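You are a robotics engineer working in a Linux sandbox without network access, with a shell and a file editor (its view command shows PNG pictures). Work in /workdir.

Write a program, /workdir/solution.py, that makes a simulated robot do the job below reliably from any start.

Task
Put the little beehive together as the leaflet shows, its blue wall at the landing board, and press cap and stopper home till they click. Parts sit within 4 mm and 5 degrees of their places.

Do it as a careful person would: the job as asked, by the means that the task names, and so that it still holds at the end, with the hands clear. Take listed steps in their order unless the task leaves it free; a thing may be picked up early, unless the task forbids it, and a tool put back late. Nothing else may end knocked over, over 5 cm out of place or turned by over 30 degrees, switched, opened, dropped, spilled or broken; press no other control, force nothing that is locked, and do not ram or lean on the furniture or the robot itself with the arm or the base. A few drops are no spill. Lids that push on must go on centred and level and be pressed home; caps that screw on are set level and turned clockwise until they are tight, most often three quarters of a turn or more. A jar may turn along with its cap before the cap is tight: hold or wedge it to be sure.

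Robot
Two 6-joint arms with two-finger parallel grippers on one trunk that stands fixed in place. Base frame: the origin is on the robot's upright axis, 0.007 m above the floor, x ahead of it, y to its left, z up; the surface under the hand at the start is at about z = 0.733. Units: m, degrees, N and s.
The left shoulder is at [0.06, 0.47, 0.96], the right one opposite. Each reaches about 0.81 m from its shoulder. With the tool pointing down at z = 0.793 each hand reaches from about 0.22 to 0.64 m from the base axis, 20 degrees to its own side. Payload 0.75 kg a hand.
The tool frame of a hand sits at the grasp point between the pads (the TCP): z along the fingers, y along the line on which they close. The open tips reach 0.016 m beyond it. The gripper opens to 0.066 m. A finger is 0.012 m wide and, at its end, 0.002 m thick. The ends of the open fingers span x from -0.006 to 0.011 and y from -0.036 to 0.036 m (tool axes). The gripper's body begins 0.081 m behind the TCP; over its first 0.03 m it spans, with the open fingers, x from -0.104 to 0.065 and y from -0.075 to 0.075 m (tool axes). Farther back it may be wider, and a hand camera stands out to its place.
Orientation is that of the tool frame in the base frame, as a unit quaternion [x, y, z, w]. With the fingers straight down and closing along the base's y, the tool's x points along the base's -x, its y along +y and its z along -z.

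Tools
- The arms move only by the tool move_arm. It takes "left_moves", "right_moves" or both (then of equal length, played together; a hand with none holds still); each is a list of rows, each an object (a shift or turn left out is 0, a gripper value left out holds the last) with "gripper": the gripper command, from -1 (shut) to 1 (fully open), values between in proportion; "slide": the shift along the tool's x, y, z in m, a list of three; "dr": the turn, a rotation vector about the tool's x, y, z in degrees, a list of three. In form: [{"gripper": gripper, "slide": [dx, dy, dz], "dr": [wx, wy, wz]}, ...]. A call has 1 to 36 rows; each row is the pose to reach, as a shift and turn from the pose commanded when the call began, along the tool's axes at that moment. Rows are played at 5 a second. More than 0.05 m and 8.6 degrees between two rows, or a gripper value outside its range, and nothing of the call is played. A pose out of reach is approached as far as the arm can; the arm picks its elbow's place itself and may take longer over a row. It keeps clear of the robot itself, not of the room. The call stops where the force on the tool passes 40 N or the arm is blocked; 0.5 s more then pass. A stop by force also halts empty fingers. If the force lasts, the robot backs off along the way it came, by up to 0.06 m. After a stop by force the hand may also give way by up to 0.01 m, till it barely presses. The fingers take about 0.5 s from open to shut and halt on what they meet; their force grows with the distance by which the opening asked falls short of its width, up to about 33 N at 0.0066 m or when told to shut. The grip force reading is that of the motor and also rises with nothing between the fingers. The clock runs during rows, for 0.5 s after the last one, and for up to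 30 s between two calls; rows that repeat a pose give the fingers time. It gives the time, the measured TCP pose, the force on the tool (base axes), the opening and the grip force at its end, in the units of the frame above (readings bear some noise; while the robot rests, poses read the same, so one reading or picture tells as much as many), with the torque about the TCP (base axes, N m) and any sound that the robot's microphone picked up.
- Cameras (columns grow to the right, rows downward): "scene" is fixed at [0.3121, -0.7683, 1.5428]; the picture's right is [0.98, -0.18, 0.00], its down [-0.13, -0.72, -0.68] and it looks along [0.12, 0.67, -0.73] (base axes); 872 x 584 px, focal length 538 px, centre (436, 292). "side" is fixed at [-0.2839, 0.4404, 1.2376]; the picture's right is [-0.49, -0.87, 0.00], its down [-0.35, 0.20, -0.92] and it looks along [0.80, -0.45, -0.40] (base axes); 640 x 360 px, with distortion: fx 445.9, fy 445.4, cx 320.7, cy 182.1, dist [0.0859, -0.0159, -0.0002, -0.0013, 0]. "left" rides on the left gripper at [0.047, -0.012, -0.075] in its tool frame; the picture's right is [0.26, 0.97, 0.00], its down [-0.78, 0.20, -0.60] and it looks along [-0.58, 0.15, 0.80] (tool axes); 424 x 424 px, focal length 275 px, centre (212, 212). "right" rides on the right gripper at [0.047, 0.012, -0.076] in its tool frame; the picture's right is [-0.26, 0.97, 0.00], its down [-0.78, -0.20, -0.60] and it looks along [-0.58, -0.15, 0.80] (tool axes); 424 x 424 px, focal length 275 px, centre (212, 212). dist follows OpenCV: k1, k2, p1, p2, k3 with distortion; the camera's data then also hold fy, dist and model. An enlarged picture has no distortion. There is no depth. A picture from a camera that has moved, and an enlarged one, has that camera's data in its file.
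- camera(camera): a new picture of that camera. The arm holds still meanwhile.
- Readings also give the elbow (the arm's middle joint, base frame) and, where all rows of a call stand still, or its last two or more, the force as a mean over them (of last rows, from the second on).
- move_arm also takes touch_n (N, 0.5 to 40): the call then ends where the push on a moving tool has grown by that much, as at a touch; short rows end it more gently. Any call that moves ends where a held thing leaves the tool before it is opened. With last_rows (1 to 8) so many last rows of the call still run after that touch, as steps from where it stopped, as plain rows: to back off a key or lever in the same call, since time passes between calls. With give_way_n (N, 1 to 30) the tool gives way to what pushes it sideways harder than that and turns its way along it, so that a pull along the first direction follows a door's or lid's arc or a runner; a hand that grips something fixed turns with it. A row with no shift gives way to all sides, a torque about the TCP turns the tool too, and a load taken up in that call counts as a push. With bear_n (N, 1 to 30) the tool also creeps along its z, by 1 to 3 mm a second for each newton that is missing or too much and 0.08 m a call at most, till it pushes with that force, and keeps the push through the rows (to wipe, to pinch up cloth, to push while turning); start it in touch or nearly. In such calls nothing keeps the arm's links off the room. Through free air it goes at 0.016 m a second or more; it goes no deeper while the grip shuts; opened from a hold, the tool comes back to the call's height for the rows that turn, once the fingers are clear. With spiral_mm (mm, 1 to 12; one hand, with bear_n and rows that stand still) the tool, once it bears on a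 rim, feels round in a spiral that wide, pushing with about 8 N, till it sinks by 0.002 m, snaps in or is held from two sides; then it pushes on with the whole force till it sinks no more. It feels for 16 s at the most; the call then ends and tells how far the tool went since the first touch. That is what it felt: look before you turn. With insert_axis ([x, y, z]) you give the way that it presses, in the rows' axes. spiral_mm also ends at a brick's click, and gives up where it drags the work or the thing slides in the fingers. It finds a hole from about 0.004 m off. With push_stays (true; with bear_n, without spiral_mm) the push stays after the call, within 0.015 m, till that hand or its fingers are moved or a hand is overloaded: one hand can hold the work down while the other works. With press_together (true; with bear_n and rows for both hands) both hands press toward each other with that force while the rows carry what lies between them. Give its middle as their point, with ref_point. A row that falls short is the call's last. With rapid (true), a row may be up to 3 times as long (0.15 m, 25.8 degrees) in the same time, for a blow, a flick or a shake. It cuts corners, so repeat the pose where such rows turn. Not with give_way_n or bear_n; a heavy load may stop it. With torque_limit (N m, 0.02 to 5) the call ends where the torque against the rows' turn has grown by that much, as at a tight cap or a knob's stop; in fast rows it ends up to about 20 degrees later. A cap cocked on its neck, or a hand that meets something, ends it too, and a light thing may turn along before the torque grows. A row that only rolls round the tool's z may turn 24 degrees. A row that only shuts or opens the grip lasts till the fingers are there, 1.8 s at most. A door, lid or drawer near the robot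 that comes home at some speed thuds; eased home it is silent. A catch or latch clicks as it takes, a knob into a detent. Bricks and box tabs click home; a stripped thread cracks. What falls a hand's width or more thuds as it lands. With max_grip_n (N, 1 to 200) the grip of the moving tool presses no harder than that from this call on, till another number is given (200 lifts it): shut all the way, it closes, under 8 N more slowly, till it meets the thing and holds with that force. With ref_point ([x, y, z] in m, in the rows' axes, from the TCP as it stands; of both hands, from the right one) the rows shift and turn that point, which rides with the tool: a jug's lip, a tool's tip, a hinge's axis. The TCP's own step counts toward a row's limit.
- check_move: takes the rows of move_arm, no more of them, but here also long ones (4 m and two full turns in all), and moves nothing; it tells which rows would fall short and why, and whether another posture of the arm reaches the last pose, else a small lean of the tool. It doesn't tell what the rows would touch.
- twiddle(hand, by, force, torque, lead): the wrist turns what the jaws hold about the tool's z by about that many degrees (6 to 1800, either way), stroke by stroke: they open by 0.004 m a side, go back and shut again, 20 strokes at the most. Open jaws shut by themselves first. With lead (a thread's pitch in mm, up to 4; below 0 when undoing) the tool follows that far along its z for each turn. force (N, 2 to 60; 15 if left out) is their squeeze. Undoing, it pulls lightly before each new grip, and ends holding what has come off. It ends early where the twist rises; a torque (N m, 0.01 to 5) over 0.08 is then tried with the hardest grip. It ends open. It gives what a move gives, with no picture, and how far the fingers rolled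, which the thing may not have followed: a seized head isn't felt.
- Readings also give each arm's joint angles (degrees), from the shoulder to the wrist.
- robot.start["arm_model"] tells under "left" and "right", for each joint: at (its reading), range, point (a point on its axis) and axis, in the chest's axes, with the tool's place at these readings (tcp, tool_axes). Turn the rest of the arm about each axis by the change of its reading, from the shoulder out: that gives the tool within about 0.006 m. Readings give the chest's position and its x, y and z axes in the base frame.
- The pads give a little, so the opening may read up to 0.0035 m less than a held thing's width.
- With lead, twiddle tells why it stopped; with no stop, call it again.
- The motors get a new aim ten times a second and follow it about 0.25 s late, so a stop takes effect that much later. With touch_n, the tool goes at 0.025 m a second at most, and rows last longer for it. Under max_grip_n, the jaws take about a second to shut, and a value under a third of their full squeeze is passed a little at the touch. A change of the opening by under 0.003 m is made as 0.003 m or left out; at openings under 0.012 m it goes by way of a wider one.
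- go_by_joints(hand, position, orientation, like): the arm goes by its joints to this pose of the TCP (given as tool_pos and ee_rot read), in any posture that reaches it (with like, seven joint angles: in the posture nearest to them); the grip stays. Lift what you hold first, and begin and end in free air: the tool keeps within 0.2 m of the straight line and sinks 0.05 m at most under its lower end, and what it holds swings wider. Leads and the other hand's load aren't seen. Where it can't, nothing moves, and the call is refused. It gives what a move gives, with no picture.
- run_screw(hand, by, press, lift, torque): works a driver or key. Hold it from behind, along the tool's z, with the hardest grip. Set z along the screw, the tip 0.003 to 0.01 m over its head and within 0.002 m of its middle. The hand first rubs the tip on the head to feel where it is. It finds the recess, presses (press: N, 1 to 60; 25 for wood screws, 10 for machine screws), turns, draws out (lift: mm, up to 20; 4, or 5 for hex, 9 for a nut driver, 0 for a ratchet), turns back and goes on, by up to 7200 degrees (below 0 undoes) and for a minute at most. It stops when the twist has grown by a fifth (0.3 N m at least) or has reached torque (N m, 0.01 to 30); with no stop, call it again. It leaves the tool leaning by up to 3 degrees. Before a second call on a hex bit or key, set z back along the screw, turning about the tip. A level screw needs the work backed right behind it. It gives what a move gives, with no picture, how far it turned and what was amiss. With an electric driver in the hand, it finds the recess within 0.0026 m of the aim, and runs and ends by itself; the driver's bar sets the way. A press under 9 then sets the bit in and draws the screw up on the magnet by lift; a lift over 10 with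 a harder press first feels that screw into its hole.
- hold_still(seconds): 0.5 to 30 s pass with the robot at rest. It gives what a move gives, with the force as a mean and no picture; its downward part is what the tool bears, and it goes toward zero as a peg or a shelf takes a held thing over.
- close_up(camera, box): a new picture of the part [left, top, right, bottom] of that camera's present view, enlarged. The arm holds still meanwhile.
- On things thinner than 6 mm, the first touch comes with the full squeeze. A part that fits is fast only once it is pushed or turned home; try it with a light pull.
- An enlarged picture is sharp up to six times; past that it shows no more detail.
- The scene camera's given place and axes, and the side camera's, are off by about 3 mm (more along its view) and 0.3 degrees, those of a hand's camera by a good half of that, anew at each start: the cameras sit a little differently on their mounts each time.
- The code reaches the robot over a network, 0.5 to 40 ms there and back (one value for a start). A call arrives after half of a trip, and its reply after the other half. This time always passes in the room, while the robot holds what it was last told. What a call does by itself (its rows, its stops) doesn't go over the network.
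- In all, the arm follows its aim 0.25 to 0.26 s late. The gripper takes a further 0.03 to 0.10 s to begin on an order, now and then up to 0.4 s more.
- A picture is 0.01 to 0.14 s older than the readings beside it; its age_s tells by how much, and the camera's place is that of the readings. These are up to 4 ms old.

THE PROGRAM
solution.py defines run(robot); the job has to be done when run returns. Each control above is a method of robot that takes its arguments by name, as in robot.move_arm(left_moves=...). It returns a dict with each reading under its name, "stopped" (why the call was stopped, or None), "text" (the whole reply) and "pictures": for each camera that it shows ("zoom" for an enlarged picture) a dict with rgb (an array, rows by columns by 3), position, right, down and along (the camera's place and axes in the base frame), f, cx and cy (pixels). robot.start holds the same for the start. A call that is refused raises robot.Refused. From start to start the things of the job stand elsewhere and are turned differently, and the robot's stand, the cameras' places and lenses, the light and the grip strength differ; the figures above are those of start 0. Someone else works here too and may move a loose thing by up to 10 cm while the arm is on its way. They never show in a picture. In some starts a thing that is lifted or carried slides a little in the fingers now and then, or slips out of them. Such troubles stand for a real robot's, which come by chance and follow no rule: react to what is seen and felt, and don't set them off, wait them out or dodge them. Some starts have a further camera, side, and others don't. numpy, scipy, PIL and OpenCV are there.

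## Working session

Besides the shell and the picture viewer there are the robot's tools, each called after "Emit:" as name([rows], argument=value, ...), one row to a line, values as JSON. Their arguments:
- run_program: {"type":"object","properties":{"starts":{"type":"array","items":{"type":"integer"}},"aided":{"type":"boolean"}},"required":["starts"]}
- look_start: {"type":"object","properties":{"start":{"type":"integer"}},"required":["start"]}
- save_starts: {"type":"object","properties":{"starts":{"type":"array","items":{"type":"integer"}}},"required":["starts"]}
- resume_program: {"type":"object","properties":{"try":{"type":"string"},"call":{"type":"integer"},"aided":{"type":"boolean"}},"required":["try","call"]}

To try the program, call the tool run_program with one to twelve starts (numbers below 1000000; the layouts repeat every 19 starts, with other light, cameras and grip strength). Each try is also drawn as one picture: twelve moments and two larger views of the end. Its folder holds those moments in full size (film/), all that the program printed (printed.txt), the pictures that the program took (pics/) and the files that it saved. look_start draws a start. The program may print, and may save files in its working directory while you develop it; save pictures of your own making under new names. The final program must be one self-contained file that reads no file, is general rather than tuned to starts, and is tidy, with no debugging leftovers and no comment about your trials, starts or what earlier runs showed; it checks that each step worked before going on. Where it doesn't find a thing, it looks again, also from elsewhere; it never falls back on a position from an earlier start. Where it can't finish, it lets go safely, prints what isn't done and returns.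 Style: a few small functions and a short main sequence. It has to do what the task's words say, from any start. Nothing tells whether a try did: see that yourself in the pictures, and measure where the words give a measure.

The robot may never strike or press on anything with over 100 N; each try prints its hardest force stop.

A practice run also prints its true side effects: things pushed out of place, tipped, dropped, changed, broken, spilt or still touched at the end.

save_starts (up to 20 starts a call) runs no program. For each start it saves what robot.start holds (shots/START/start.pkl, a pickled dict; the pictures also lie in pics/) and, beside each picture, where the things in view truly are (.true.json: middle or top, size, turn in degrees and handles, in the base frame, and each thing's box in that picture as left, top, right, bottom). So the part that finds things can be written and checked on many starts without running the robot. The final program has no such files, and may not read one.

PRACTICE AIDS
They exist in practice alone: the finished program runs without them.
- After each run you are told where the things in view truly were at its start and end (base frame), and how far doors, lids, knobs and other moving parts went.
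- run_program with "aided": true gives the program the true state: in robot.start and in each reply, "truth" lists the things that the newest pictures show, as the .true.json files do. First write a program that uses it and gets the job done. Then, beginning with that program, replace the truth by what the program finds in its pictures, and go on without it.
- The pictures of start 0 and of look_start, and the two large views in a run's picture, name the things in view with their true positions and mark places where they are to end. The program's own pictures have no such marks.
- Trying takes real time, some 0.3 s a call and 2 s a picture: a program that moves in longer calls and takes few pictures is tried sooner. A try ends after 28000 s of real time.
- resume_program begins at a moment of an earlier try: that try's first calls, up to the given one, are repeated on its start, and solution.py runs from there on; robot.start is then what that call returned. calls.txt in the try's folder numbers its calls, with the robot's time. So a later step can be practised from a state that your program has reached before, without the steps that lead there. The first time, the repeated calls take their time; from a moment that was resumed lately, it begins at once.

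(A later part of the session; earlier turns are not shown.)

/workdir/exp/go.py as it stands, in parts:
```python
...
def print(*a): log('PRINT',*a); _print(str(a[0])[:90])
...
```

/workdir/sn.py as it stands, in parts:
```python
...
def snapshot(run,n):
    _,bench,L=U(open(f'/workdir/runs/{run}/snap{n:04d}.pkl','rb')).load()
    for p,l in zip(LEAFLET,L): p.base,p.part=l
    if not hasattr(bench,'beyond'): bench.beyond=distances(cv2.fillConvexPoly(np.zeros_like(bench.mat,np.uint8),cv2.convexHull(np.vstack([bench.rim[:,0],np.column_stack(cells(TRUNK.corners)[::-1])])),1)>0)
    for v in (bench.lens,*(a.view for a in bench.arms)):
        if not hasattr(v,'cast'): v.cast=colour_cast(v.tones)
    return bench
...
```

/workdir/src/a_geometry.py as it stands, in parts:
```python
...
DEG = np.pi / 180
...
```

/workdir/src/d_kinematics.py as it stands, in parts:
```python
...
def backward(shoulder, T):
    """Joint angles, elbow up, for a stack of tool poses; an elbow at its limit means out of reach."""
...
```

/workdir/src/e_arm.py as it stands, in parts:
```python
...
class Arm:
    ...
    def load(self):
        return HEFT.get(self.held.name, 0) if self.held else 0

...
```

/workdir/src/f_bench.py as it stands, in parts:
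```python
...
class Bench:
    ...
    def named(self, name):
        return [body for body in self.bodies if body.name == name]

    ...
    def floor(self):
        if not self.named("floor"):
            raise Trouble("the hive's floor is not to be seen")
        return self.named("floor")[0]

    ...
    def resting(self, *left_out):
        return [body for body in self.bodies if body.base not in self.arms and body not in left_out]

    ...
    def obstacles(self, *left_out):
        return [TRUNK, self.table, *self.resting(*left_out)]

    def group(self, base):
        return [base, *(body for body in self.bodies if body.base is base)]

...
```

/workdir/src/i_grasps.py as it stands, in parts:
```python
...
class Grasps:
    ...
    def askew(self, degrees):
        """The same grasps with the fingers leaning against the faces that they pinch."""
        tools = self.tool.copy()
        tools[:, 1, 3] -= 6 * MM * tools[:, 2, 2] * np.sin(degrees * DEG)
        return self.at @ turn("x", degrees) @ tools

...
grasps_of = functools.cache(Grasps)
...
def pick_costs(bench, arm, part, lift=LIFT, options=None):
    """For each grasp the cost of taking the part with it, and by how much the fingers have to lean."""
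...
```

```bash
cd /workdir && cat src/i_grasps.py; sed -n 523,600p runs/044_start156/log.txt | cut -c1-220
```

```text
# ---------------------------------------------------------------- choosing grasps

LIFT, HOVER = 24, 12
HAND_OVER_COST = 3.0
CLOSING = {"x": [turn("z", 90)], "y": [np.eye(4)], "z": [turn("x", 90)], "round": [turn("z", a) for a in range(0, 180, 30)]}


class Grasps:
    """All the ways to pinch a shape: tool poses in its frame, with the widths between the fingers."""

    def __init__(self, name):
        options = [(shift(*point) @ axes, turn("y", tilt) @ turn("z", flip) @ shift(*-PINCH), width, price)
                   for pinches, price in ((PINCHES, 0), (SHALLOW_PINCHES, 4))
                   for axis, width, points in pinches.get(name, ()) for point in points for axes in CLOSING[axis]
                   for tilt in range(0, 360, 15) for flip in (0, 180)]
        at, tool, width, price = map(np.array, zip(*options))
        self.model = Body(name, SHAPES[name], np.eye(4))
        free = self.fits(at @ tool, width)
        self.at, self.tool, self.width, self.price = at[free], tool[free], width[free], price[free]
        self.T = self.at @ self.tool

    def fits(self, tools, widths):
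        return room(placed(tools, hand_balls(widths + 4)), [self.model]) > 0.4 * MM

    def askew(self, degrees):
        """The same grasps with the fingers leaning against the faces that they pinch."""
        tools = self.tool.copy()
        tools[:, 1, 3] -= 6 * MM * tools[:, 2, 2] * np.sin(degrees * DEG)
        return self.at @ turn("x", degrees) @ tools

    @functools.cache
    def spans(self, degrees):
        """The widths that leaning fingers have to get round; infinite where they would reach too deep."""
        spans = np.full(len(self.T), np.inf)
        for extra in range(15, -1, -3):
            spans = np.where(self.fits(self.askew(degrees), self.width + extra), self.width + extra, spans)
        return np.where((self.width > 0) | (degrees == 0), spans, np.inf)

    def beside(self, hold, width):
        """The cost of each grasp as a second one, while another hand has this hold."""
        coarse = np.r_[0, 1, 5, 8, 11, 13:22, 22, 23, 27, 30, 33, 35:len(hand_balls(0))]
        if not hasattr(self, "balls"):
            self.balls = placed(self.T, hand_balls(self.width + 12)[:, coarse]).astype(np.float32)
        gap = room_between(placed(hold, hand_balls(width + 12)[coarse]).astype(np.float32), self.balls) / MM
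        facing = np.maximum(-self.T[:, :3, 2] @ hold[:3, 2], 0)
        return np.where(gap > 6, (np.maximum(18 - gap, 0) / 9) ** 2 + 2 * facing ** 2 + self.price, np.inf)

    def slippage_cost(self, hold):
        """The cost of a hold for having crept away from the places that are good to pinch."""
        away = np.linalg.norm(self.at[:, :3, 3] - apply(hold, PINCH * MM), axis=1).min() / MM
        return min(0.5 * max(away - 3, 0) ** 2, 12)

    def pairs(self):
        return np.array([self.beside(T, width) for T, width in zip(self.T, self.width)])


grasps_of = functools.cache(Grasps)


def twist_cost(part, holds, tools):
    """How hard its weight twists a part between the fingers."""
    lever = (inv(holds) @ np.r_[part.shape.centre, 1])[..., :3] - PINCH * MM
    torque = np.cross(lever, tools[..., 2, :3]) * HEFT.get(part.name, 0.15)
    return ((torque / [0.12, 0.05, 0.12]) ** 2).sum(-1)


def miss_cost(part):
    """The cost of each grasp for being like one that has failed on this part."""
    holds = grasps_of(part.name).T
    return sum(5 * np.exp(-(((holds - miss) * [1.5, 1.5, 1.5, 40]) ** 2).sum((1, 2))) for miss in part.misses)


def nearness_cost(balls, bodies):
    """The cost of each set of balls for coming near the bodies."""
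    spare = room(balls * [1, 1, 1, 1.1], bodies, 8 * MM) / MM
    return np.where(spare > -1.5, ((8 - spare) / 4.5) ** 2, np.inf)


def tightness(bench, arm, part, tools, gaps, lifted=False):
    """The cost of stacks of tool poses (way point, grasp): for strain, and for coming near other things."""
    q = backward(arm.shoulder, tools)
    cost = strain(q).max(0) + np.where(np.ptp(q, axis=0).max(1) < 80 * DEG, 0, np.inf)
    k = np.nonzero(np.isfinite(cost))[0]
    if len(k):
        cost[k] += burden(arm.shoulder, q[:, k], lifted * HEFT.get(part.name, 0)).max(0)
        hands = hand_balls(gaps[k])
        balls = np.array([arm_balls(arm.shoulder, postures[k], hands) for postures in q])
        cost[k] += (nearness_cost(balls, bench.obstacles(part)) + np.interp(bench.overhang(balls), (0.02, 0.1), (0, 2))).max(0)
    return cost


def leans(part):
    """By how much the fingers may lean against the faces that they pinch, each with its cost."""
    if racked(part):  # a wall that is cocked in its pocket would lift the rack along
        return [(degrees, (degrees / 10) ** 2) for degrees in sorted(range(-21, 22, 3), key=abs) if abs(lean_of(part) + degrees) < 10.5]
    most = 35 if part.name in ("wall rack", "roof") else 10 if part.T[2, 2] > 0.99 else 25
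    return [(degrees, (degrees / 8) ** 2) for degrees in sorted(range(-most, most + 1, 5), key=abs)]


def pick_costs(bench, arm, part, lift=LIFT, options=None):
    """For each grasp the cost of taking the part with it, and by how much the fingers have to lean."""
    grasps = grasps_of(part.name)
    cost, lean = np.full(len(grasps.T), np.inf), np.zeros(len(grasps.T))
    for degrees, price in options or leans(part):
        k = np.nonzero((cost > price + 2) & (grasps.spans(degrees) < 60))[0]
        tools = part.T @ grasps.askew(degrees)[k]
        way = np.array([tools, tools @ shift(z=-20), tools @ shift(z=-50), shift(z=lift) @ tools])
        new = tightness(bench, arm, part, way, grasps.spans(degrees)[k] + 8, lift > 0) + price
        new += twist_cost(part, grasps.T[k], tools) * (lift > 0) + 0.5 * (1 + tools[:, 2, 2])
        lean[k], cost[k] = np.where(new < cost[k], degrees, lean[k]), np.minimum(new, cost[k])
    return cost + grasps.price + miss_cost(part), lean


def least_pick_cost(bench, part):
    return min(pick_costs(bench, arm, part)[0].min() for arm in bench.arms)


def slant_cost(part, holds, seat):
    """How ill these holds suit pushing the part straight down into its seat."""
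    tools = seat @ holds
    aside = (tools @ np.r_[PINCH * MM, 1])[:, :2] - apply(seat, part.shape.middle)[:2]
    blind = ("slide" in part.name) & ((holds @ np.r_[LENS * MM, 1])[:, 1] > -20 * MM)  # the wall would hide the rails
    return 6 * (1 + tools[:, 2, 2]) + (aside ** 2).sum(1) / (25 * MM) ** 2 + twist_cost(part, holds, tools) + 7 * blind


def place_costs(bench, arm, part, place, holds, widths):
    """For each hold the cost of setting the part in its place, and the best of the place's equal seats."""
    costs = []
    for seat in place.poses():
        tools = shift(z=place.drop) @ seat @ holds
        cost = slant_cost(part, holds, seat) * (1 if place.base else 0.2)
        k = np.nonzero(cost < 12)[0]
        rise = place.entry - place.drop
        way = np.array([tools, tools @ shift(z=-30), shift(z=rise / 2) @ tools, shift(z=rise + HOVER) @ tools,
                        shift(z=place.entry + HOVER) @ seat @ place.stand_off @ holds])
        cost[cost >= 12] = np.inf
        cost[k] += tightness(bench, arm, part, way[:, k], widths[k] + 5, True)
        costs.append(cost)
    return np.min(costs, 0), np.argmin(costs, 0)


def onward_costs(bench, part, place, hand_overs):
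    """For each arm and grasp the cost of getting the part to its place with at most so many hand-overs."""
    grasps = grasps_of(part.name)
    direct = {arm: place_costs(bench, arm, part, place, grasps.T, grasps.width)[0] for arm in bench.arms}
    costs = direct
    for _ in range(hand_overs):
        costs = {arm: np.minimum(direct[arm], HAND_OVER_COST + (grasps.pairs + costs[bench.other(arm)]).min(1))
                 for arm in bench.arms}
    return costs


@functools.cache
def meeting_poses():
    """Poses of a tool between the shoulders, high over the table."""
    return np.array([pose(position) @ turn("z", yaw) @ turn("y", 180 - tilt) @ turn("z", roll - yaw)
                     for position in grid((0.33, 0.42, 0.5), (-0.1, 0, 0.1), (0.98, 1.08)) for tilt in (0, 22, 45, 68, 90)
                     for yaw in range(0, 360, 30 if tilt else 360) for roll in range(0, 360, 30)])


def plan_meeting(bench, giver, onward):
    """The taker's best grasp for a hand-over, with the pose at which the giver holds the part out."""
    part, taker = giver.held, bench.other(giver)
    grasps, best = grasps_of(part.name), (np.inf, None, None)
    giving = strain(backward(giver.shoulder, meeting_poses())) + twist_cost(part, giver.hold, meeting_poses())
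    middles = meeting_poses() @ inv(giver.hold) @ np.r_[part.shape.middle, 1]
    giving += np.interp(bench.mat_room()[cells(middles)], (0, 80), (2.5, 0)) + 3 * np.maximum(middles[:, 2] - 0.9, 0)
    tools, giving = meeting_poses()[giving < 6], giving[giving < 6]
    costs = grasps.beside(giver.hold, giver.gap) + onward + miss_cost(part)
    for k in np.argsort(costs)[:40]:
        if costs[k] + 0.5 >= best[0]:
            break
        takes = tools @ inv(giver.hold) @ grasps.T[k]
        q = backward(taker.shoulder, np.array([takes, takes @ shift(z=-55)]))
        total = costs[k] + giving + strain(q).max(0) + twist_cost(part, grasps.T[k], takes)
        total += 0.3 * strain(backward(giver.shoulder, tools @ shift(z=-45))) + 99 * (np.ptp(q, axis=0).max(1) > 1)
        few = np.argsort(total)[:12]
        a = giver.balls(backward(giver.shoulder, tools[few]))
        b = taker.balls(q[0, few], grasps.width[k])
        free = (room(np.hstack([a, b]), bench.obstacles()) > 0.03) & (room_between(a[:, -12:], b[:, -12:]) > 0.03)
        for j in few[free][:1]:
            best = min(best, (total[j], k, tools[j]), key=first)
    if best[0] > 90:
        part.misses.append(giver.hold)
        raise Trouble(f"the {part.name} cannot be passed to the other hand")
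    return best[1:]


class Place:
    """Where a part goes: one of several equal seats, on the hive's floor or on the table.

    Heights over the seat (mm): at entry the part reaches the hive, at mouth the fit gets close, at drop it is let go.
    """

    def __init__(self, name, seats, entry, mouth=0, drop=0, clicks=False):
        self.name, self.seats, self.entry, self.mouth, self.drop, self.clicks = name, seats, entry, mouth, drop, clicks
        slide = "slide" in name  # a slide comes down well clear of its wall, and then with its foot along it
        self.stand_off, self.lean = shift(y=-14 * slide), shift(y=0.6 * slide) @ turn("x", 1.5 * slide)
        self.base, self.part = None, None  # the floor that it is on, and the part that has been set in it
        corners = SHAPES[name].corners
        self.feet = corners[np.abs(corners[:, 2] / MM - (76.4 if name in ("feeder", "frame") else 0)) < 1]

    def poses(self):
        return [seat if self.base is None else self.base.T @ seat for seat in self.seats]

    def holds(self, part):
        """Whether the part sits in one of the seats; a round one may be turned any way, and the slab is loose in its feeder."""
        axes, slack = slice(2 if len(self.seats) > 2 else 0, 3), (9 if self.name == "slab" else 3.8) * MM
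        return any(np.linalg.norm(apply(seat, part.shape.middle) - part.middle) < slack
                   and (apply(part.T, self.feet) - apply(seat, self.feet))[:, 2].max() < 1.1 * slack
                   and np.linalg.norm((seat - part.T)[:3, axes], axis=0).max() < 4.8 * DEG for seat in self.poses())


def ways(count, seat):
    return [seat @ turn("z", 360 * k / count) for k in range(count)]


FRONT, BACK = shift(0, -63, 30), shift(0, 63, 30) @ turn("z", 180)
LEAFLET = [
    Place("white wall", [BACK], 105, 105), Place("blue wall", [FRONT], 105, 105),
    *(Place("end wall", ways(2, shift(x, 0, 30) @ turn("z", 90)), 105, 105) for x in (-101, 101)),
    Place("yellow slide", [FRONT @ shift(y=-5.5)], 48, 48, drop=28),
    Place("green slide", [BACK @ shift(y=-5.5)], 55, 55, drop=35),
    Place("feeder", ways(2, shift(70, 0, 40.4)), 95, 18.6),
    Place("slab", ways(2, shift(70, 0, 43.4)), 82, 82, drop=18),
    *(Place("frame", ways(2, shift(x, 0, 40.4)), 95, 18.6) for x in (-70, 35, -35, 0)),
    Place("crown board", [shift(0, 0, 125.4)], 10, 10),
    Place("cage", ways(12, shift(-17.5, 0, 78.6)), 52, 52),
    Place("stopper", ways(12, shift(70, 0, 125.4)), 4.7, 4.7, clicks=True),
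    Place("cap", ways(12, shift(-17.5, 0, 141)), 8, 8, clicks=True),
    Place("roof", ways(2, shift(0, 0, 122.5)), 32.5, 12.5),
]
[1417 1593] SNAP FILL 13 cage call 1417 clock 1258.0
[1418 1594] look cage 0.57/150 moved [-0.   0.5 -0.1  0.   0.   3.2] 1 views all 0.58 cpu 0.1
[1418 1595] PRINT the cage is out of reach
[1418 1595] RECOVER
[1423 1600] look floor 0.40/1653 moved [ 0.3  0.   0.   0.   0.  -0.1] 4 views all 0.44 cpu 1.0
[1424 1601] look cap 0.69/12 moved [ 0.   1.1 -0.1  0.   0.   0.2] 1 views all 0.55 cpu 0.1
[1424 1601] SNAP FILL 13 cage call 1424 clock 1265.6
[1426 1603] look cage 0.57/149 moved [-0.2 -0.3 -0.   0.   0.   0.9] right [ 0.6 -0.1 -0.   0.   0.1  0. ] 2 views all 0.55 cpu 0.3
[1426 1603] PRINT the cage is out of reach
[1426 1603] RECOVER
[1429 1605] look floor 0.41/1369 moved [ 0.7 -0.  -0.   0.   0.   0. ] 3 views all 0.45 cpu 0.8
[1430 1606] look cap 0.69/12 moved [-0.4  0.4 -0.   0.   0.  -0.4] 1 views all 0.54 cpu 0.1
[1430 1606] SNAP FILL 13 cage call 1430 clock 1265.6
[1432 1609] look cage 0.57/149 moved [ 0.2  0.1 -0.   0.   0.   0.7] 2 views all 0.56 cpu 0.3
[1432 1609] PRINT the cage is out of reach
[1432 1609] RECOVER
[1435 1612] look floor 0.41/1367 moved [ 0.5 -0.  -0.1  0.   0.   0. ] 3 views all 0.44 cpu 0.9
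[1436 1613] look cap 0.69/12 moved [-0.1  0.2 -0.   0.   0.  -0.3] 1 views all 0.54 cpu 0.1
[1436 1613] SNAP FILL 13 cage call 1436 clock 1265.6
[1438 1615] look cage 0.57/149 moved [ 0.2 -0.  -0.   0.   0.   0.5] 2 views all 0.56 cpu 0.3
[1438 1615] PRINT the cage is out of reach
[1438 1615] RECOVER
[1441 1618] look floor 0.41/1368 moved [ 0.5 -0.  -0.1  0.   0.   0. ] 3 views all 0.44 cpu 0.8
[1442 1618] look cap 0.69/12 moved [-0.   0.2 -0.   0.   0.  -0.4] 1 views all 0.55 cpu 0.1
[1442 1618] SNAP FILL 13 cage call 1442 clock 1265.6
[1444 1624] look cage 0.57/147 moved [ 0.2  0.  -0.   0.   0.   0.3] 2 views all 0.56 cpu 0.3
[1444 1624] PRINT the cage is out of reach
[1444 1624] RECOVER
[1447 1626] look floor 0.41/1367 moved [ 0.5 -0.  -0.1  0.   0.   0. ] 3 views all 0.44 cpu 0.8
[1448 1627] look cap 0.68/12 moved [-0.   0.2 -0.   0.   0.  -0.4] 1 views all 0.55 cpu 0.1
[1448 1627] SNAP FILL 13 cage call 1448 clock 1265.6
[1448 1630]    drag plan floor merit 2.6 from 4.5 [-14.3 -55.3  -1.2] 4 of 4 try 0 33562 ['roof']
[1448 1630] SET_ASIDE roof
[1450 1634] look roof 0.50/555 moved [-0.6 -0.4 -0.   0.   0.   0.2] 2 views all 0.44 cpu 0.6
[1450 1634] PINCH right roof lean 0 at [ 0.  0. 55.] z [ 0.3  0.  -1. ] y [0. 1. 0.] 15.2 q [ 5.1 46.5 67.2 -5.3 52.  19. ]
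[1455 1640] look roof 0.49/826 moved [ 0.6 -0.5  0.1  0.   0.   0.1] 4 views all 0.43 cpu 0.7
[1460 1643] look roof 0.45/762 moved [ 0.9  0.2 -0.1  0.   0.   0. ] right [-0.8  0.   0.  -0.  -0.1 -0. ] 4 views all 0.47 cpu 0.6
[1460 1643] settle right 0 calls miss 0.75 [ 3.4 -4.1  0.2 -0.4 -0.7  0. ]
[1462 1645] settle right 1 calls miss 0.99 [-0.   1.4  0.4 -0.   0.3  0.2]
[1463 1646] SEIZE right gap 15.8
[1468 1651] look roof 0.43/903 moved [-0.1 -0.1 -0.2  0.  -0.4 -0. ] 4 views all 0.41 cpu 0.7
[1474 1656] look roof 0.46/610 moved [ 0.2 -0.3  0.  -0.2 -0.2  0.2] 4 views all 0.45 cpu 0.6
[1482 1663] look roof 0.53/643 moved [ 0.   1.  -0.3  0.   0.  -0.3] 4 views all 0.48 cpu 0.6
[1482 1663] PINCH right crown board lean 0 at [19.9  0.  12. ] z [ 0.  0. -1.] y [-1.  0.  0.] 13.4 q [29.5 39.8 61.8 -0.  78.5 35.9]
[1487 1669] look crown board 0.45/705 moved [-0.1  0.5 -0.1 -0.   0.1 -0.3] 4 views all 0.48 cpu 1.3
[1492 1673] look crown board 0.40/855 moved [-0.1  0.1  0.  -0.   0.   0. ] 4 views all 0.47 cpu 1.2
[1493 1674] settle right 1 calls miss 0.15 [-1.  -0.2  0.1 -0.1  0.2  0.1]
[1495 1675] settle right 1 calls miss 0.98 [ 0.6 -0.7  1.1 -0.2 -0.4  0.3]
[1497 1685]    hauled [-2.6 -9.8 -0. ] read [11.4 13.2  1.5] gap 13.0 short [ 3.2  7.1  1.1  1.1 -0.5 -0.4]
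[1502 1692] look floor 0.41/2072 moved [-16.2 -61.   -0.    0.    0.   -0.9] 4 views all 0.40 cpu 4.2
[1505 1700] look floor 0.45/2263 moved [-0.  -0.4 -0.1  0.   0.   0.1] 3 views all 0.42 cpu 1.4
[1505 1701]    stage [-14.4 -55.   -1.3] went [-16.2 -61.4  -0.9] footing 0.115 crept [ 0.4 -3.  -1. ]
[1511 1710] look floor 0.45/2562 moved [-0.3  0.4 -0.   0.   0.  -0. ] 4 views all 0.44 cpu 3.2
[1514 1715] look floor 0.47/2502 moved [ 0.  -0.1  0.   0.   0.   0. ] 3 views all 0.45 cpu 1.4
[1514 1715]    DRAGGED [-2.1 -6.1  0.   0.   0.   0.5]
[1514 1718] TOUCH_TOP cage [ 0.6  0.4 -0.7]
[1519 1724] look cage 0.53/348 moved [ 1.7  0.7 -0.1  0.   0.  -0. ] 3 views all 0.53 cpu 0.3
[1522 1725] settle right 3 calls miss 0.96 [-1.3 -0.6  0.5  0.3 -0.2  0.1]
[1524 1729]    hauled [ 0.  -2.1 -7. ] read [ 9.1  3.1 -5. ] gap 0.0 short [ 8.6 15.1 28.6  1.  -3.   1.2]
[1529 1732] look cage 0.07/161 moved [-7.   2.6  0.1  0.   0.   0.1] 3 views all 0.07 cpu 0.9
[1531 1733] look cage 0.06/213 moved [-0.4 -0.3  0.   0.   0.  -0.1] 2 views all 0.06 cpu 0.2
[1533 1734] look cage 0.06/214 moved [-0.   0.1 -0.   0.   0.  -1.7] 2 views all 0.06 cpu 0.2
[1533 1734] PRINT the cage is not where it was
[1533 1734] RECOVER
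[1541 1743] look floor 0.42/1438 moved [ 0.1  0.1  0.   0.   0.  -0. ] 4 views all 0.45 cpu 0.8
[1542 1744] look cage 0.04/149 moved [-0.5 -0.1  0.   0.   0.   0.5] 1 views all 0.04 cpu 0.1
[1544 1745] look stopper 0.37/81 moved [ 0.9 -0.7  0.1  0.   0.  -1.1] 2 views all 0.45 cpu 0.4
[1545 1746] look cap 0.00/0 moved [-0.  0.  0.  0.  0. -0.] 1 views all 0.46 cpu 0.2
[1546 1746] glance scene 
[1551 1752] find cage scene False 0.38 [ 684.1 -130.4  749.4] 102 tilt 83 cpu 1.5
[1554 1757] glance right [-0.7 -0.3 -0.4  0.1 -0.1 -0.2]
[1557 1763] find cage right True 0.48 [ 684.  -131.6  751.5] -111 tilt 83 cpu 3.6
[1557 1763] SNAP FILL 13 cage call 1557 clock 1380.2
[1557 1766]    drag plan floor merit 2.6 from 51.9 [ -36.5 -108.9    3.8] 8 of 8 try 0 26797 ['roof']
[1557 1766] SET_ASIDE roof
[1559 1770] look roof 0.57/355 moved [ 0.1 -0.5 -0.   0.   0.  -0.1] 2 views all 0.44 cpu 0.6
[1559 1770] PINCH right roof lean 0 at [ 0.  0. 55.] z [ 0.  0. -1.] y [0. 1. 0.] 15.2 q [ -6.8  50.4  58.3   0.   71.3 -10.2]
[1564 1776] look roof 0.55/584 moved [ 0.2  0.   0.1  0.   0.  -0.1] 4 views all 0.44 cpu 0.7
```

```bash
cd /workdir && cat sn.py; cat src/b_parts.py; cat src/d_kinematics.py
```

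```text
"""load a snapshot offline: bench=snapshot('034_start118',285)"""
from dr import *
def snapshot(run,n):
    _,bench,L=U(open(f'/workdir/runs/{run}/snap{n:04d}.pkl','rb')).load()
    for p,l in zip(LEAFLET,L): p.base,p.part=l
    if not hasattr(bench,'beyond'): bench.beyond=distances(cv2.fillConvexPoly(np.zeros_like(bench.mat,np.uint8),cv2.convexHull(np.vstack([bench.rim[:,0],np.column_stack(cells(TRUNK.corners)[::-1])])),1)>0)
    for v in (bench.lens,*(a.view for a in bench.arms)):
        if not hasattr(v,'cast'): v.cast=colour_cast(v.tones)
    return bench
G['log']=print; G['SC']=SC=np.array([1e3]*3+[1/DEG]*3)
np.set_printoptions(precision=1,suppress=True,linewidth=200)
def topmap(bench,extra=(),f='v/a.jpg',K=2.4):
    m=bench.mat_room(); im=np.zeros(m.shape+(3,),np.uint8); im[m>0]=(70,90,70); im[bench.mat]=(110,150,110); im=cv2.resize(im,None,fx=K,fy=K,interpolation=cv2.INTER_NEAREST)
    P=lambda p:np.int32(((p[...,:2]-GROUND[0,0,:2])/CELL+.5)[...,::-1]*K)
    for b in bench.bodies: cv2.polylines(im,[cv2.convexHull(P(b.corners))],True,(255,255,255),1)
    for s,T in extra: cv2.polylines(im,[cv2.convexHull(P(apply(T,s.corners)))],True,(255,0,255),1)
    for a in bench.arms: cv2.circle(im,tuple(map(int,P(a.shoulder))),int(.72/CELL*K),(255,255,0),1)
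    Image.fromarray(im[::-1,::-1]).save(f)
# ---------------------------------------------------------------- the parts (millimetres)

COLOURS = {  # brightness against the mat, log(red / green), log(blue / green), and their spreads
    "mat": (0.0, -0.10, -0.27, 0.5, 0.06, 0.08), "oak": (-0.1, 0.36, -0.54, 0.4, 0.08, 0.17),
    "pine": (0.3, 0.25, -0.42, 0.4, 0.07, 0.13), "blue": (-0.1, -0.23, 0.07, 0.4, 0.14, 0.11),
    "white": (0.4, 0.08, -0.13, 0.4, 0.07, 0.10), "brown": (-0.6, 0.32, -0.30, 0.35, 0.11, 0.12),
    "yellow": (0.0, 0.27, -1.15, 0.6, 0.14, 0.42), "green": (-0.1, -0.42, -0.42, 0.4, 0.18, 0.16),
    "red": (-0.3, 0.95, -0.18, 0.5, 0.40, 0.15), "pink": (0.1, 0.58, 0.11, 0.5, 0.20, 0.10),
    "zinc": (0.3, 0.03, -0.04, 0.45, 0.08, 0.12), "black": (-1.0, 0.09, -0.13, 0.5, 0.10, 0.19),
    "mesh": (-0.1, 0.08, -0.12, 0.8, 0.08, 0.10), "hole": (-0.9, 0.05, -0.35, 0.6, 0.16, 0.25),
    "bore": (-0.6, 0.62, 0.10, 0.5, 0.20, 0.10), "robot": (-0.7, 0.07, -0.10, 0.5, 0.08, 0.10),
}
PAINTS, HUES = list(COLOURS), np.float32(list(COLOURS.values()))
SIGNS = list(itertools.product((-1, 1), (-1, 1)))


def floor_shape():
    solids = [box(115, 77, (16, 30), "oak"), box(50, (-104, -77), (22, 30), "oak")]
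    solids += [box((80 * s, 110 * s), 77, (0, 16), "oak") for s in (-1, 1)]
    post = (((92.9, 115), (54.9, 77)), ((87, 115), (68.2, 77)), ((106.2, 115), (49, 77)), ((87, 95.8), (49, 57.8)))
    solids += [box(np.multiply(x, sx), np.multiply(y, sy), (30, 135), "oak", 1.5) for sx, sy in SIGNS for x, y in post]
    return Shape(solids)


def long_wall_shape(paint, rail_top):
    """The notched ledge is on the +y side, the rails for a slide on the -y side."""
    solids = [box(92.5, 5, (0, 105), paint), box(86, (5, 13), (78.3, 86.8), "pine")]
    solids += [box((max(x - 7.5, -86), min(x + 7.5, 86)), (5, 13), (86.8, 93.6), "pine", 2)
               for x in 35 * (np.arange(6) - 2.5)]
    for s in (-1, 1):
        solids += [box((22.4 * s, 28.4 * s), (-13, -5), (20, rail_top), "zinc"),
                   box((17 * s, 28.4 * s), (-13, -9), (20, rail_top), "zinc")]
    return Shape(solids)


def frame_shape():
    bars = [box(7.9, (40 * s, 46 * s), (0, 76.4), "pine") for s in (-1, 1)]
    return Shape([box(9.5, 56.5, (76.4, 85), "pine"), box(7.9, 46, (0, 6), "pine"), box(1.5, 40, (6, 76.4), "yellow"), *bars])


def feeder_shape():
    solids = [box(12, 46, (0, 3), "black")]
    for s in (-1, 1):
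        solids += [box((9.5 * s, 12 * s), 46, (0, 85), "black"), box(12, (43 * s, 46 * s), (0, 85), "black"),
                   box(9.4, (46 * s, 56.5 * s), (76.4, 85), "black")]
    return Shape(solids)


def wall_rack_shape():
    """Only the nearest pocket is hollow, for a finger to go in."""
    wood = ((105.2, (-82.4, 65)), (105.2, (-103.4, -94)), ((55.3, 105.2), (-94, -82.4)), ((-105.2, -55.3), (-94, -82.4)))
    pockets = ((55.3, (-52.1, -40.5)), (93.3, 5.8), (29.2, (-13.8, 0)), (93.3, (44.3, 55.9)), (29.2, (36.3, 50)))
    return Shape([*(box(x, y, (0, 20), "brown") for x, y in wood), *(box(x, y, (19, 20.02), "hole") for x, y in pockets)])


def slide_shape(paint, *openings):
    return Shape([box(22, (-3, 0), (0, 80), paint), box(7.5, (-17.6, -3), (64, 79.7), paint),
                  *(box(x, (-3.02, 0.02), z, look) for x, z, look in openings)])


SHAPES = {
    "floor": floor_shape(),
    "blue wall": long_wall_shape("blue", 48),
    "white wall": long_wall_shape("white", 55),
    "end wall": Shape([plate(54.5, 5, 105, "pine", 1.5)]),
    "yellow slide": slide_shape("yellow", *((12, (z, z + 4), "hole") for z in (4, 10, 16))),
    "green slide": slide_shape("green", (15, (11, 47), "mesh")),
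    "feeder": feeder_shape(),
    "slab": Shape([plate(7.6, 39, 76, "white", 2)]),
    "frame": frame_shape(),
    "crown board": Shape([box(95, 48, (0, 4.7), "pine"), box(86, 57, (0, 4.7), "pine"),
                          box((13.2, 26.6), 25.7, (4.7, 22.7), "brown", 1),
                          disc(7, (4, 4.72), "mat", -17.5), disc(9.1, (4, 4.72), "mat", 70)]),
    "cage": Shape([disc(6.4, (0, 51.5), "yellow", taper=1.3), disc(13.1, (51.5, 62.3), "yellow"), disc(5.9, (62.3, 70), "yellow")]),
    "stopper": Shape([disc(8.8, (0, 4.7), "red", taper=1.1), disc(12.5, (4.7, 17.2), "red", bevel=1)]),
    "cap": Shape([disc(10.6, (0, 14), "pink", bevel=1), disc(6.6, (-0.02, 1), "bore")]),
    "roof": Shape([box(126, 88, (44.5, 47.5), "zinc"), box(123.3, 85.4, (0, 44.5), "blue"),
                   box(39.5, 7.6, (47.5, 67.3), "brown", 1)]),
    "wall rack": wall_rack_shape(),
    "holder": Shape([box(100, 24.5, (0, 25.5), "brown"), box((62.5, 77.5), 7.5, (20, 25.52), "hole"),
                     *(box((x - 23, x + 23), (3.2, 7.8), (20, 25.52), "hole") for x in (-68, 2))]),
    "frame rack": Shape([box((-244.3, 18), 58, (0, 20), "brown")]),
}
STANDS = ("floor", "wall rack", "frame rack", "holder")
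HIVE = Shape([box(115, 82, (0, 135), "oak")])
STOCK = {
    "wall rack": [("white wall", shift(0, 50.1, 6)), ("blue wall", shift(0, 0, 6)),
                  ("end wall", shift(0, -46.3, 6)), ("end wall", shift(0, -88.2, 6))],
    "frame rack": [("slab", shift(0, 0, 6)), *(("frame", shift(-93.1 - 44.1 * k, 0, 6)) for k in range(4))],
}
SLOTS = {  # where else parts may be stowed
    "frame rack": [("feeder", shift(-46, 0, 6))],
    "holder": [*(("cage", shift(x, 0, 6)) for x in (-70, 70)),
               *((name, shift(x, 0, 6) @ turn("z", yaw) @ shift(y=7))
                 for name in ("yellow slide", "green slide") for x in (-68, 0, 68) for yaw in (0, 180))],
}
LONG_WALL_PINCHES = [("y", 10, grid((-70, -35, 0, 35, 70), 0, 95) + grid((-78, 78), 0, (20, 60)))]
SLIDE_PINCHES = [("x", 15, grid(0, (-9, -12.5), 70)), ("x", 44, grid(0, -5.5, (45, 68)) + grid(0, -2.5, 74) + grid(0, -1.5, (12, 40))),
                 ("y", 3, grid((-15, 15), -1.5, (27, 54))), ("z", 15.7, grid(0, -9, 72))]
PINCHES = {  # the axis along which the fingers close, the width between them (none to push) and the points between their tips
    "floor": [(axis, 28, grid((-101, 101), (-63, 63), 118)) for axis in "xy"],
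    "wall rack": [("y", 9.4, grid((-40, 0, 40), -98.7, 11)),
                  ("round", 0, grid((-70, 0, 70), (-116, 78), 8) + grid((-118, 118), (-75, -19, 37), 8))],
    "blue wall": LONG_WALL_PINCHES, "white wall": LONG_WALL_PINCHES,
    "end wall": [("y", 10, grid((-40, -20, 0, 20, 40), 0, 90) + grid((-42, 42), 0, (24, 55, 72)))],
    "yellow slide": SLIDE_PINCHES, "green slide": SLIDE_PINCHES,
    "feeder": [("x", 24, grid(0, (-34, -17, 0, 17, 34), 78) + grid(0, (-34, 34), (14, 45)))],
    "slab": [("x", 15.2, grid(0, (-27, -13, 0, 13, 27), 67.5) + grid(0, (-27, 27), (12, 38)))],
    "frame": [("x", 19, grid(0, (-40, -20, 0, 20, 40), 74)), ("x", 15.8, grid(0, (-39, 39), (12, 45)))],
    "crown board": [("x", 13.4, grid(19.9, (-15, 0, 15), 12)), ("z", 4.7, grid((-60, -10), (-44, 44), 2.35))],
    "cage": [("round", 26.2, grid(0, 0, 57)), ("round", 12.8, grid(0, 0, 25))],
    "stopper": [("round", 25, grid(0, 0, 11))],
    "cap": [("round", 21.2, grid(0, 0, 7))],
    "roof": [("y", 15.2, grid((-28, -14, 0, 14, 28), 0, 55))],
}
LEDGE_PINCHES = [("z", 8.5, grid((-35, 0, 35), 8, 82.5)), ("x", 56.8, grid(0, -8, 40))]
SHALLOW_PINCHES = {  # for parts that lie flat
    "blue wall": LEDGE_PINCHES, "white wall": LEDGE_PINCHES,
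    "feeder": [("z", 8.6, grid((-2, 2), (-53, 53), 80.7)), ("y", 3, grid(0, (-44.5, 44.5), 80))],
    "frame": [("z", 8.6, grid((-4.5, 4.5), (-28, 0, 28), 80.7)), ("y", 6, grid((-4, 4), (-43, 43), (20, 50)))],
}
HEFT = {"floor": 4.5, "wall rack": 4, "blue wall": 1.2, "white wall": 1.2, "end wall": 0.7, "feeder": 0.7, "slab": 1.0,
        "frame": 0.5, "crown board": 0.7, "roof": 3.0}  # newtons; the other parts weigh next to nothing
# ---------------------------------------------------------------- kinematics

UPPER_ARM, FOREARM, HAND_LENGTH, CRANK = 0.3059, 0.3, 0.1998, 11.31 * DEG
LIMITS = np.array([[-175, -104, 11.31, -175, -105, -175], [175, 70, 178, 175, 126, 175]]) * DEG
STIFFNESS = np.array([75, 265, 230, 45, 50, 15])  # N m per radian


def about(axis, angles):
    """A stack of rotations about one axis."""
    i, j = {"y": (2, 0), "z": (0, 1)}[axis]
    R = np.broadcast_to(np.eye(3), np.shape(angles) + (3, 3)).copy()
    R[..., i, i] = R[..., j, j] = np.cos(angles)
    R[..., j, i] = np.sin(angles)
    R[..., i, j] = -R[..., j, i]
    return R


def forward(shoulder, q):
    """Tool poses, elbows and wrists for a stack of joint angles."""
    q = np.moveaxis(np.asarray(q), -1, 0)
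    waist = about("z", q[0])
    elbow = shoulder + UPPER_ARM * (waist @ about("y", q[1] + CRANK))[..., 2]
    forearm = waist @ about("y", q[1] + q[2])
    wrist = elbow + FOREARM * forearm[..., 2]
    T = np.broadcast_to(np.eye(4), q.shape[1:] + (4, 4)).copy()
    T[..., :3, :3] = forearm @ about("z", q[3]) @ about("y", q[4]) @ about("z", q[5])
    T[..., :3, 3] = wrist + HAND_LENGTH * T[..., :3, 2]
    return T, elbow, wrist


def backward(shoulder, T):
    """Joint angles, elbow up, for a stack of tool poses; an elbow at its limit means out of reach."""
    w = T[..., :3, 3] - HAND_LENGTH * T[..., :3, 2] - shoulder
    span = (w * w).sum(-1)
    bend = np.arccos(np.clip((span - UPPER_ARM ** 2 - FOREARM ** 2) / (2 * UPPER_ARM * FOREARM), -1, 1))
    q0 = np.arctan2(w[..., 1], w[..., 0])
    q1 = (np.arctan2(np.hypot(w[..., 0], w[..., 1]), w[..., 2]) - CRANK
          - np.arctan2(FOREARM * np.sin(bend), UPPER_ARM + FOREARM * np.cos(bend)))
    R = np.swapaxes(about("z", q0) @ about("y", q1 + bend + CRANK), -1, -2) @ T[..., :3, :3]
    return np.stack([q0, q1, bend + CRANK, np.arctan2(R[..., 1, 2], R[..., 0, 2]),
                     np.arccos(np.clip(R[..., 2, 2], -1, 1)), np.arctan2(R[..., 2, 1], -R[..., 2, 0])], -1)


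def jacobian(shoulder, q):
    T = forward(shoulder, np.vstack([q, q + 1e-5 * np.eye(6)]))[0]
    return np.array([offset(T[0], moved) for moved in T[1:]]).T / 1e-5


def strain(q):
    """How awkward postures are; infinite for those that the arm cannot or should not take."""
    d = q / DEG
    allowed = (((q > LIMITS[0] + 3 * DEG) & (q < LIMITS[1] - 3 * DEG)).all(-1) & (d[..., 1] > -20) & (d[..., 2] > 29)
               & (d[..., 2] < 162) & (d[..., 4] > 15) & (np.abs(d[..., 3]) < 135) & (np.abs(d[..., 0]) < 110))
    cost = ((np.maximum(55 - d[..., 2], 0) / 20) ** 2 + (np.maximum(35 - d[..., 4], 0) / 15) ** 2
            + (np.maximum(d[..., 1] - 60, 0) / 6) ** 2 + (np.maximum(d[..., 4] - 112, 0) / 8) ** 2
            + (np.maximum(np.abs(d[..., 5]) - 155, 0) / 12) ** 2 + (d[..., 3] / 200) ** 2 + (d[..., 5] / 400) ** 2)
    return np.where(allowed, cost, np.inf)


def shoulder_torque(shoulder, q, weight):
    """What the shoulder bears (N m) at these postures with a weight in the hand."""
    T, elbow, wrist = forward(shoulder, q)
    return np.linalg.norm((np.stack([elbow, wrist, T[..., :3, 3]], -2) - shoulder)[..., :2], axis=-1) @ [10, 8, 4 + weight]


def burden(shoulder, q, weight):
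    """How hard it is to raise the arm from these postures with a weight in the hand."""
    return np.interp(shoulder_torque(shoulder, q, weight), (11.3, 11.8, 12.05, 13), (0, 1.5, 10, 40)) * (weight > 2)


# ---------------------------------------------------------------- the robot's own shape (millimetres)

def finger_tip(sign, half_gap, paint):
    sections = ((16.5, (-1.9, 8.0), (0, 1.3)), (-27.5, (-17.6, 16.8), (4.3, 21.1)))
    return Solid([(x, sign * (half_gap + y), z) for z, xs, ys in sections for x in xs for y in ys], paint)


def finger_root(sign, half_gap):
    sections = ((-27, (-18, 17), (4, 21.5)), (-45, (-24, 28), (5, 25)), (-72, (-20, 22), (5, 25)))
    return Solid([(x, sign * (half_gap + y), z) for z, xs, ys in sections for x in xs for y in ys], "robot")


OPEN_FINGERS = Shape([part for s in (-1, 1) for part in (finger_tip(s, 33, "black"), finger_root(s, 33))])
FINGERS = {s: Shape([finger_tip(s, 0, "robot"), finger_root(s, 0)]) for s in (-1, 1)}
PALM = Shape([box(18, 76, (-100, -73), "robot"), box((-38, 22), 40, (-225, -100), "robot"),
              box((18, 65), 22, (-95, -70), "robot"), box((-114, -38), 25, (-135, -90), "robot")])
LINK = Shape([box(30, 30, (-30, 330), "robot")])
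PINCH, LENS = np.array([3.0, 0.0, 15.0]), np.array([47.0, 0.0, -75.0])
FINGER_BALLS = np.array([(x, y, z, r) for z, r, y, xs in (
    (15, 1.5, 0.9, (-0.5, 6.5)), (10, 2, 2.4, (-2, 7)), (4, 3, 4.1, (-3.5, 2, 7.5)), (-3, 4, 6, (-5, 1.5, 8)),
    (-11, 6, 8.2, (-6, 1, 8)), (-21, 8, 11, (-8, 8)), (-33, 11, 13.5, (-10, 10)), (-47, 13, 15, (-14, 0, 16)),
    (-64, 14, 15, (-9, 9))) for x in xs])
PALM_BALLS = np.array([(0, y, -87, 24) for y in range(-63, 64, 21)] + [
    (32, 0, -86, 22), (52, -11, -82, 18), (52, 11, -82, 18), (-10, 0, -120, 42), (-8, 0, -160, 48), (0, 0, -200, 52),
    (-55, 0, -118, 24), (-82, -8, -114, 27), (-82, 8, -114, 27), (-97, -8, -108, 26), (-97, 8, -108, 26)])


def hand_balls(gap):
    """Balls (x, y, z, radius) that cover the hand, in the tool frame, for one finger gap or for each of many."""
    finger = FINGER_BALLS + np.multiply.outer(gap, [[0, 0.5, 0, 0]])
    palm = np.broadcast_to(PALM_BALLS, np.shape(gap) + PALM_BALLS.shape)
    return np.concatenate([finger, finger * [1, -1, 1, 1], palm], -2) * MM


def placed(T, balls):
    """Balls carried to each of a stack of poses."""
    centres = balls[..., :3] @ np.swapaxes(T[..., :3, :3], -1, -2) + T[..., None, :3, 3]
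    return np.concatenate([centres, np.broadcast_to(balls[..., 3:], centres.shape[:-1] + (1,))], -1)


def arm_balls(shoulder, q, hand):
    """Balls that cover the whole arm, for a stack of postures."""
    T, elbow, wrist = forward(shoulder, q)
    share = np.linspace(0, 0.85, 6)[:, None]
    links = np.concatenate([elbow[:, None] + share * (end - elbow)[:, None] for end in (wrist, shoulder)], 1)
    return np.concatenate([placed(T, hand), np.concatenate([links, np.full_like(links[..., :1], 0.045)], -1)], 1)


def room(balls, bodies, enough=0.05):
    """For each set of balls, the least distance to the bodies."""
    flat = balls.reshape(-1, 4).T.copy()
    least = np.full(flat.shape[1], enough)
    for body in bodies:
        shape = body.shape
        local = body.T[:3, :3].T @ (flat[:3] - body.middle[:, None])
        near = np.nonzero((np.abs(local) - (shape.high - shape.middle)[:, None]).max(0) < flat[3] + enough)[0]
        local, radius, best = local.take(near, 1), flat[3, near], least[near]
        for middle, half in shape.blocks if len(near) else ():
            d = np.abs(local - (middle - shape.middle)[:, None]) - half[:, None]
            best = np.minimum(best, np.sqrt((np.maximum(d, 0) ** 2).sum(0)) + np.minimum(d.max(0), 0) - radius)
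        least[near] = best
    return least.reshape(balls.shape[:-1]).min(-1)


def room_between(a, b):
    """The least distance between sets of balls."""
    p, q = a[..., :3], b[..., :3]
    square = (p * p).sum(-1)[..., :, None] + (q * q).sum(-1)[..., None, :] - 2 * p @ np.swapaxes(q, -1, -2)
    return (np.sqrt(np.abs(square)) - a[..., :, None, 3] - b[..., None, :, 3]).min((-1, -2))
```

View /workdir/runs/044_start156/film.png

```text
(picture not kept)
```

```bash
cd /workdir && grep SNAP runs/044_start156/log.txt | awk '{print $1,$4,$5,$6}' | tr '\n' ';' | cut -c1-900; cat > /tmp/e.py <<'E'
from sn import *
import glob,json
b=snapshot('044_start156',1417)
c=b.named('cage')[0]
print(c.middle*1e3,[a.shoulder*1e3 for a in b.arms], b.table.T[2,3], b.floor.T[:3,3]*1e3)
print([ (x.name) for x in b.obstacles(c)])
import copy
for label,bb in (('with',b),('without',copy.copy(b))):
    if label=='without': bb.bodies=b.resting(*b.group(b.floor))
    for arm in b.arms:
        cost,lean=pick_costs(bb,arm,c)
        k=np.argsort(cost)[:5]
        print(label,arm.side if hasattr(arm,'side') else '',cost[k],lean[k])
        for j in k[:3]:
            if np.isfinite(cost[j]):
                T=c.T@grasps_of('cage').askew(lean[j])[j]; print('   ',T[:3,2],backward(arm.shoulder,T)/DEG)
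E
export OMP_NUM_THREADS=1 OPENBLAS_NUM_THREADS=1; PYTHONPATH=$PYTHONPATH:/workdir python3 /tmp/e.py
```

```text
[88 FILL 0 white;[157 FILL 0 white;[225 FILL 0 white;[341 FILL 1 blue;[421 FILL 2 end;[495 FILL 3 end;[577 FILL 4 yellow;[667 FILL 5 green;[752 FILL 6 feeder;[834 FILL 7 slab;[907 FILL 8 frame;[1000 FILL 9 frame;[1073 FILL 10 frame;[1125 FILL 10 frame;[1181 FILL 10 frame;[1238 FILL 11 frame;[1334 FILL 12 crown;[1417 FILL 13 cage;[1424 FILL 13 cage;[1430 FILL 13 cage;[1436 FILL 13 cage;[1442 FILL 13 cage;[1448 FILL 13 cage;[1557 FILL 13 cage;[1737 FILL 13 cage;[1818 FILL 13 cage;[1900 FILL 13 cage;[1975 TIDY call 1975;[1976 END call 1976;
[ 718.5 -127.   773. ] [array([ 58.3, 473.5, 959.2]), array([  60.4, -469.1,  958.7])] 0.7384257501021346 [ 521.7 -186.9  738.4]
['trunk', 'table', 'roof', 'crown board', 'holder', 'yellow slide', 'green slide', 'stopper', 'cap', 'wall rack', 'white wall', 'blue wall', 'end wall', 'end wall', 'frame rack', 'slab', 'frame', 'frame', 'frame', 'feeder', 'floor', 'frame']
with left [inf inf inf inf inf] [0. 0. 0. 0. 0.]
with right [inf inf inf inf inf] [0. 0. 0. 0. 0.]
without left [inf inf inf inf inf] [0. 0. 0. 0. 0.]
without right [inf inf inf inf inf] [0. 0. 0. 0. 0.]
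```

```bash
cd /workdir && cat > /tmp/f.py <<'E'
import json,glob,numpy as np
rows=[]
for n in range(95):
    f=glob.glob(f'shots/{n}/pics/*scene*.true.json')
    if not f: continue
    t=json.load(open(f[0]))
    if n==0: print(str(t)[:600])
    things=t if isinstance(t,list) else t.get('things',t)
    for th in things:
        nm=th['name']; m=np.array(th.get('middle',th.get('top')))
        d=min(np.hypot(m[0]-.06,m[1]-s*.47) for s in (-1,1))
        rows.append((nm,n,d,m))
import collections
by=collections.defaultdict(list)
for nm,n,d,m in rows: by[nm].append((round(d,3),n,n%19))
for nm,v in by.items(): print(nm,len(v),sorted(v)[::-1][:8])
E
python3 /tmp/f.py
```

```text
{'time_s': 0.0, 'things': [{'name': 'hive floor', 'centre': [0.588, -0.032, 0.8], 'size': [0.23, 0.181, 0.135], 'yaw': -81.0, 'tilt': 0, 'foot_top_z': [0.733, 0.868], 'box': [455, 193, 581, 331]}, {'name': 'blue front wall', 'centre': [0.584, 0.266, 0.791], 'size': [0.185, 0.026, 0.105], 'yaw': -83.0, 'tilt': 0, 'foot_top_z': [0.739, 0.844], 'box': [456, 140, 490, 216]}, {'name': 'white back wall', 'centre': [0.634, 0.272, 0.791], 'size': [0.185, 0.026, 0.105], 'yaw': -83.0, 'tilt': 0, 'foot_top_z': [0.739, 0.844], 'box': [475, 136, 511, 212]}, {'name': 'end wall', 'centre': [0.539, 0.26, 0.79Traceback (most recent call last):
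  File "/tmp/f.py", line 11, in <module>
    d=min(np.hypot(m[0]-.06,m[1]-s*.47) for s in (-1,1))
  File "/tmp/f.py", line 11, in <genexpr>
    d=min(np.hypot(m[0]-.06,m[1]-s*.47) for s in (-1,1))
                   ~^^^
IndexError: too many indices for array: array is 0-dimensional, but 1 were indexed
```

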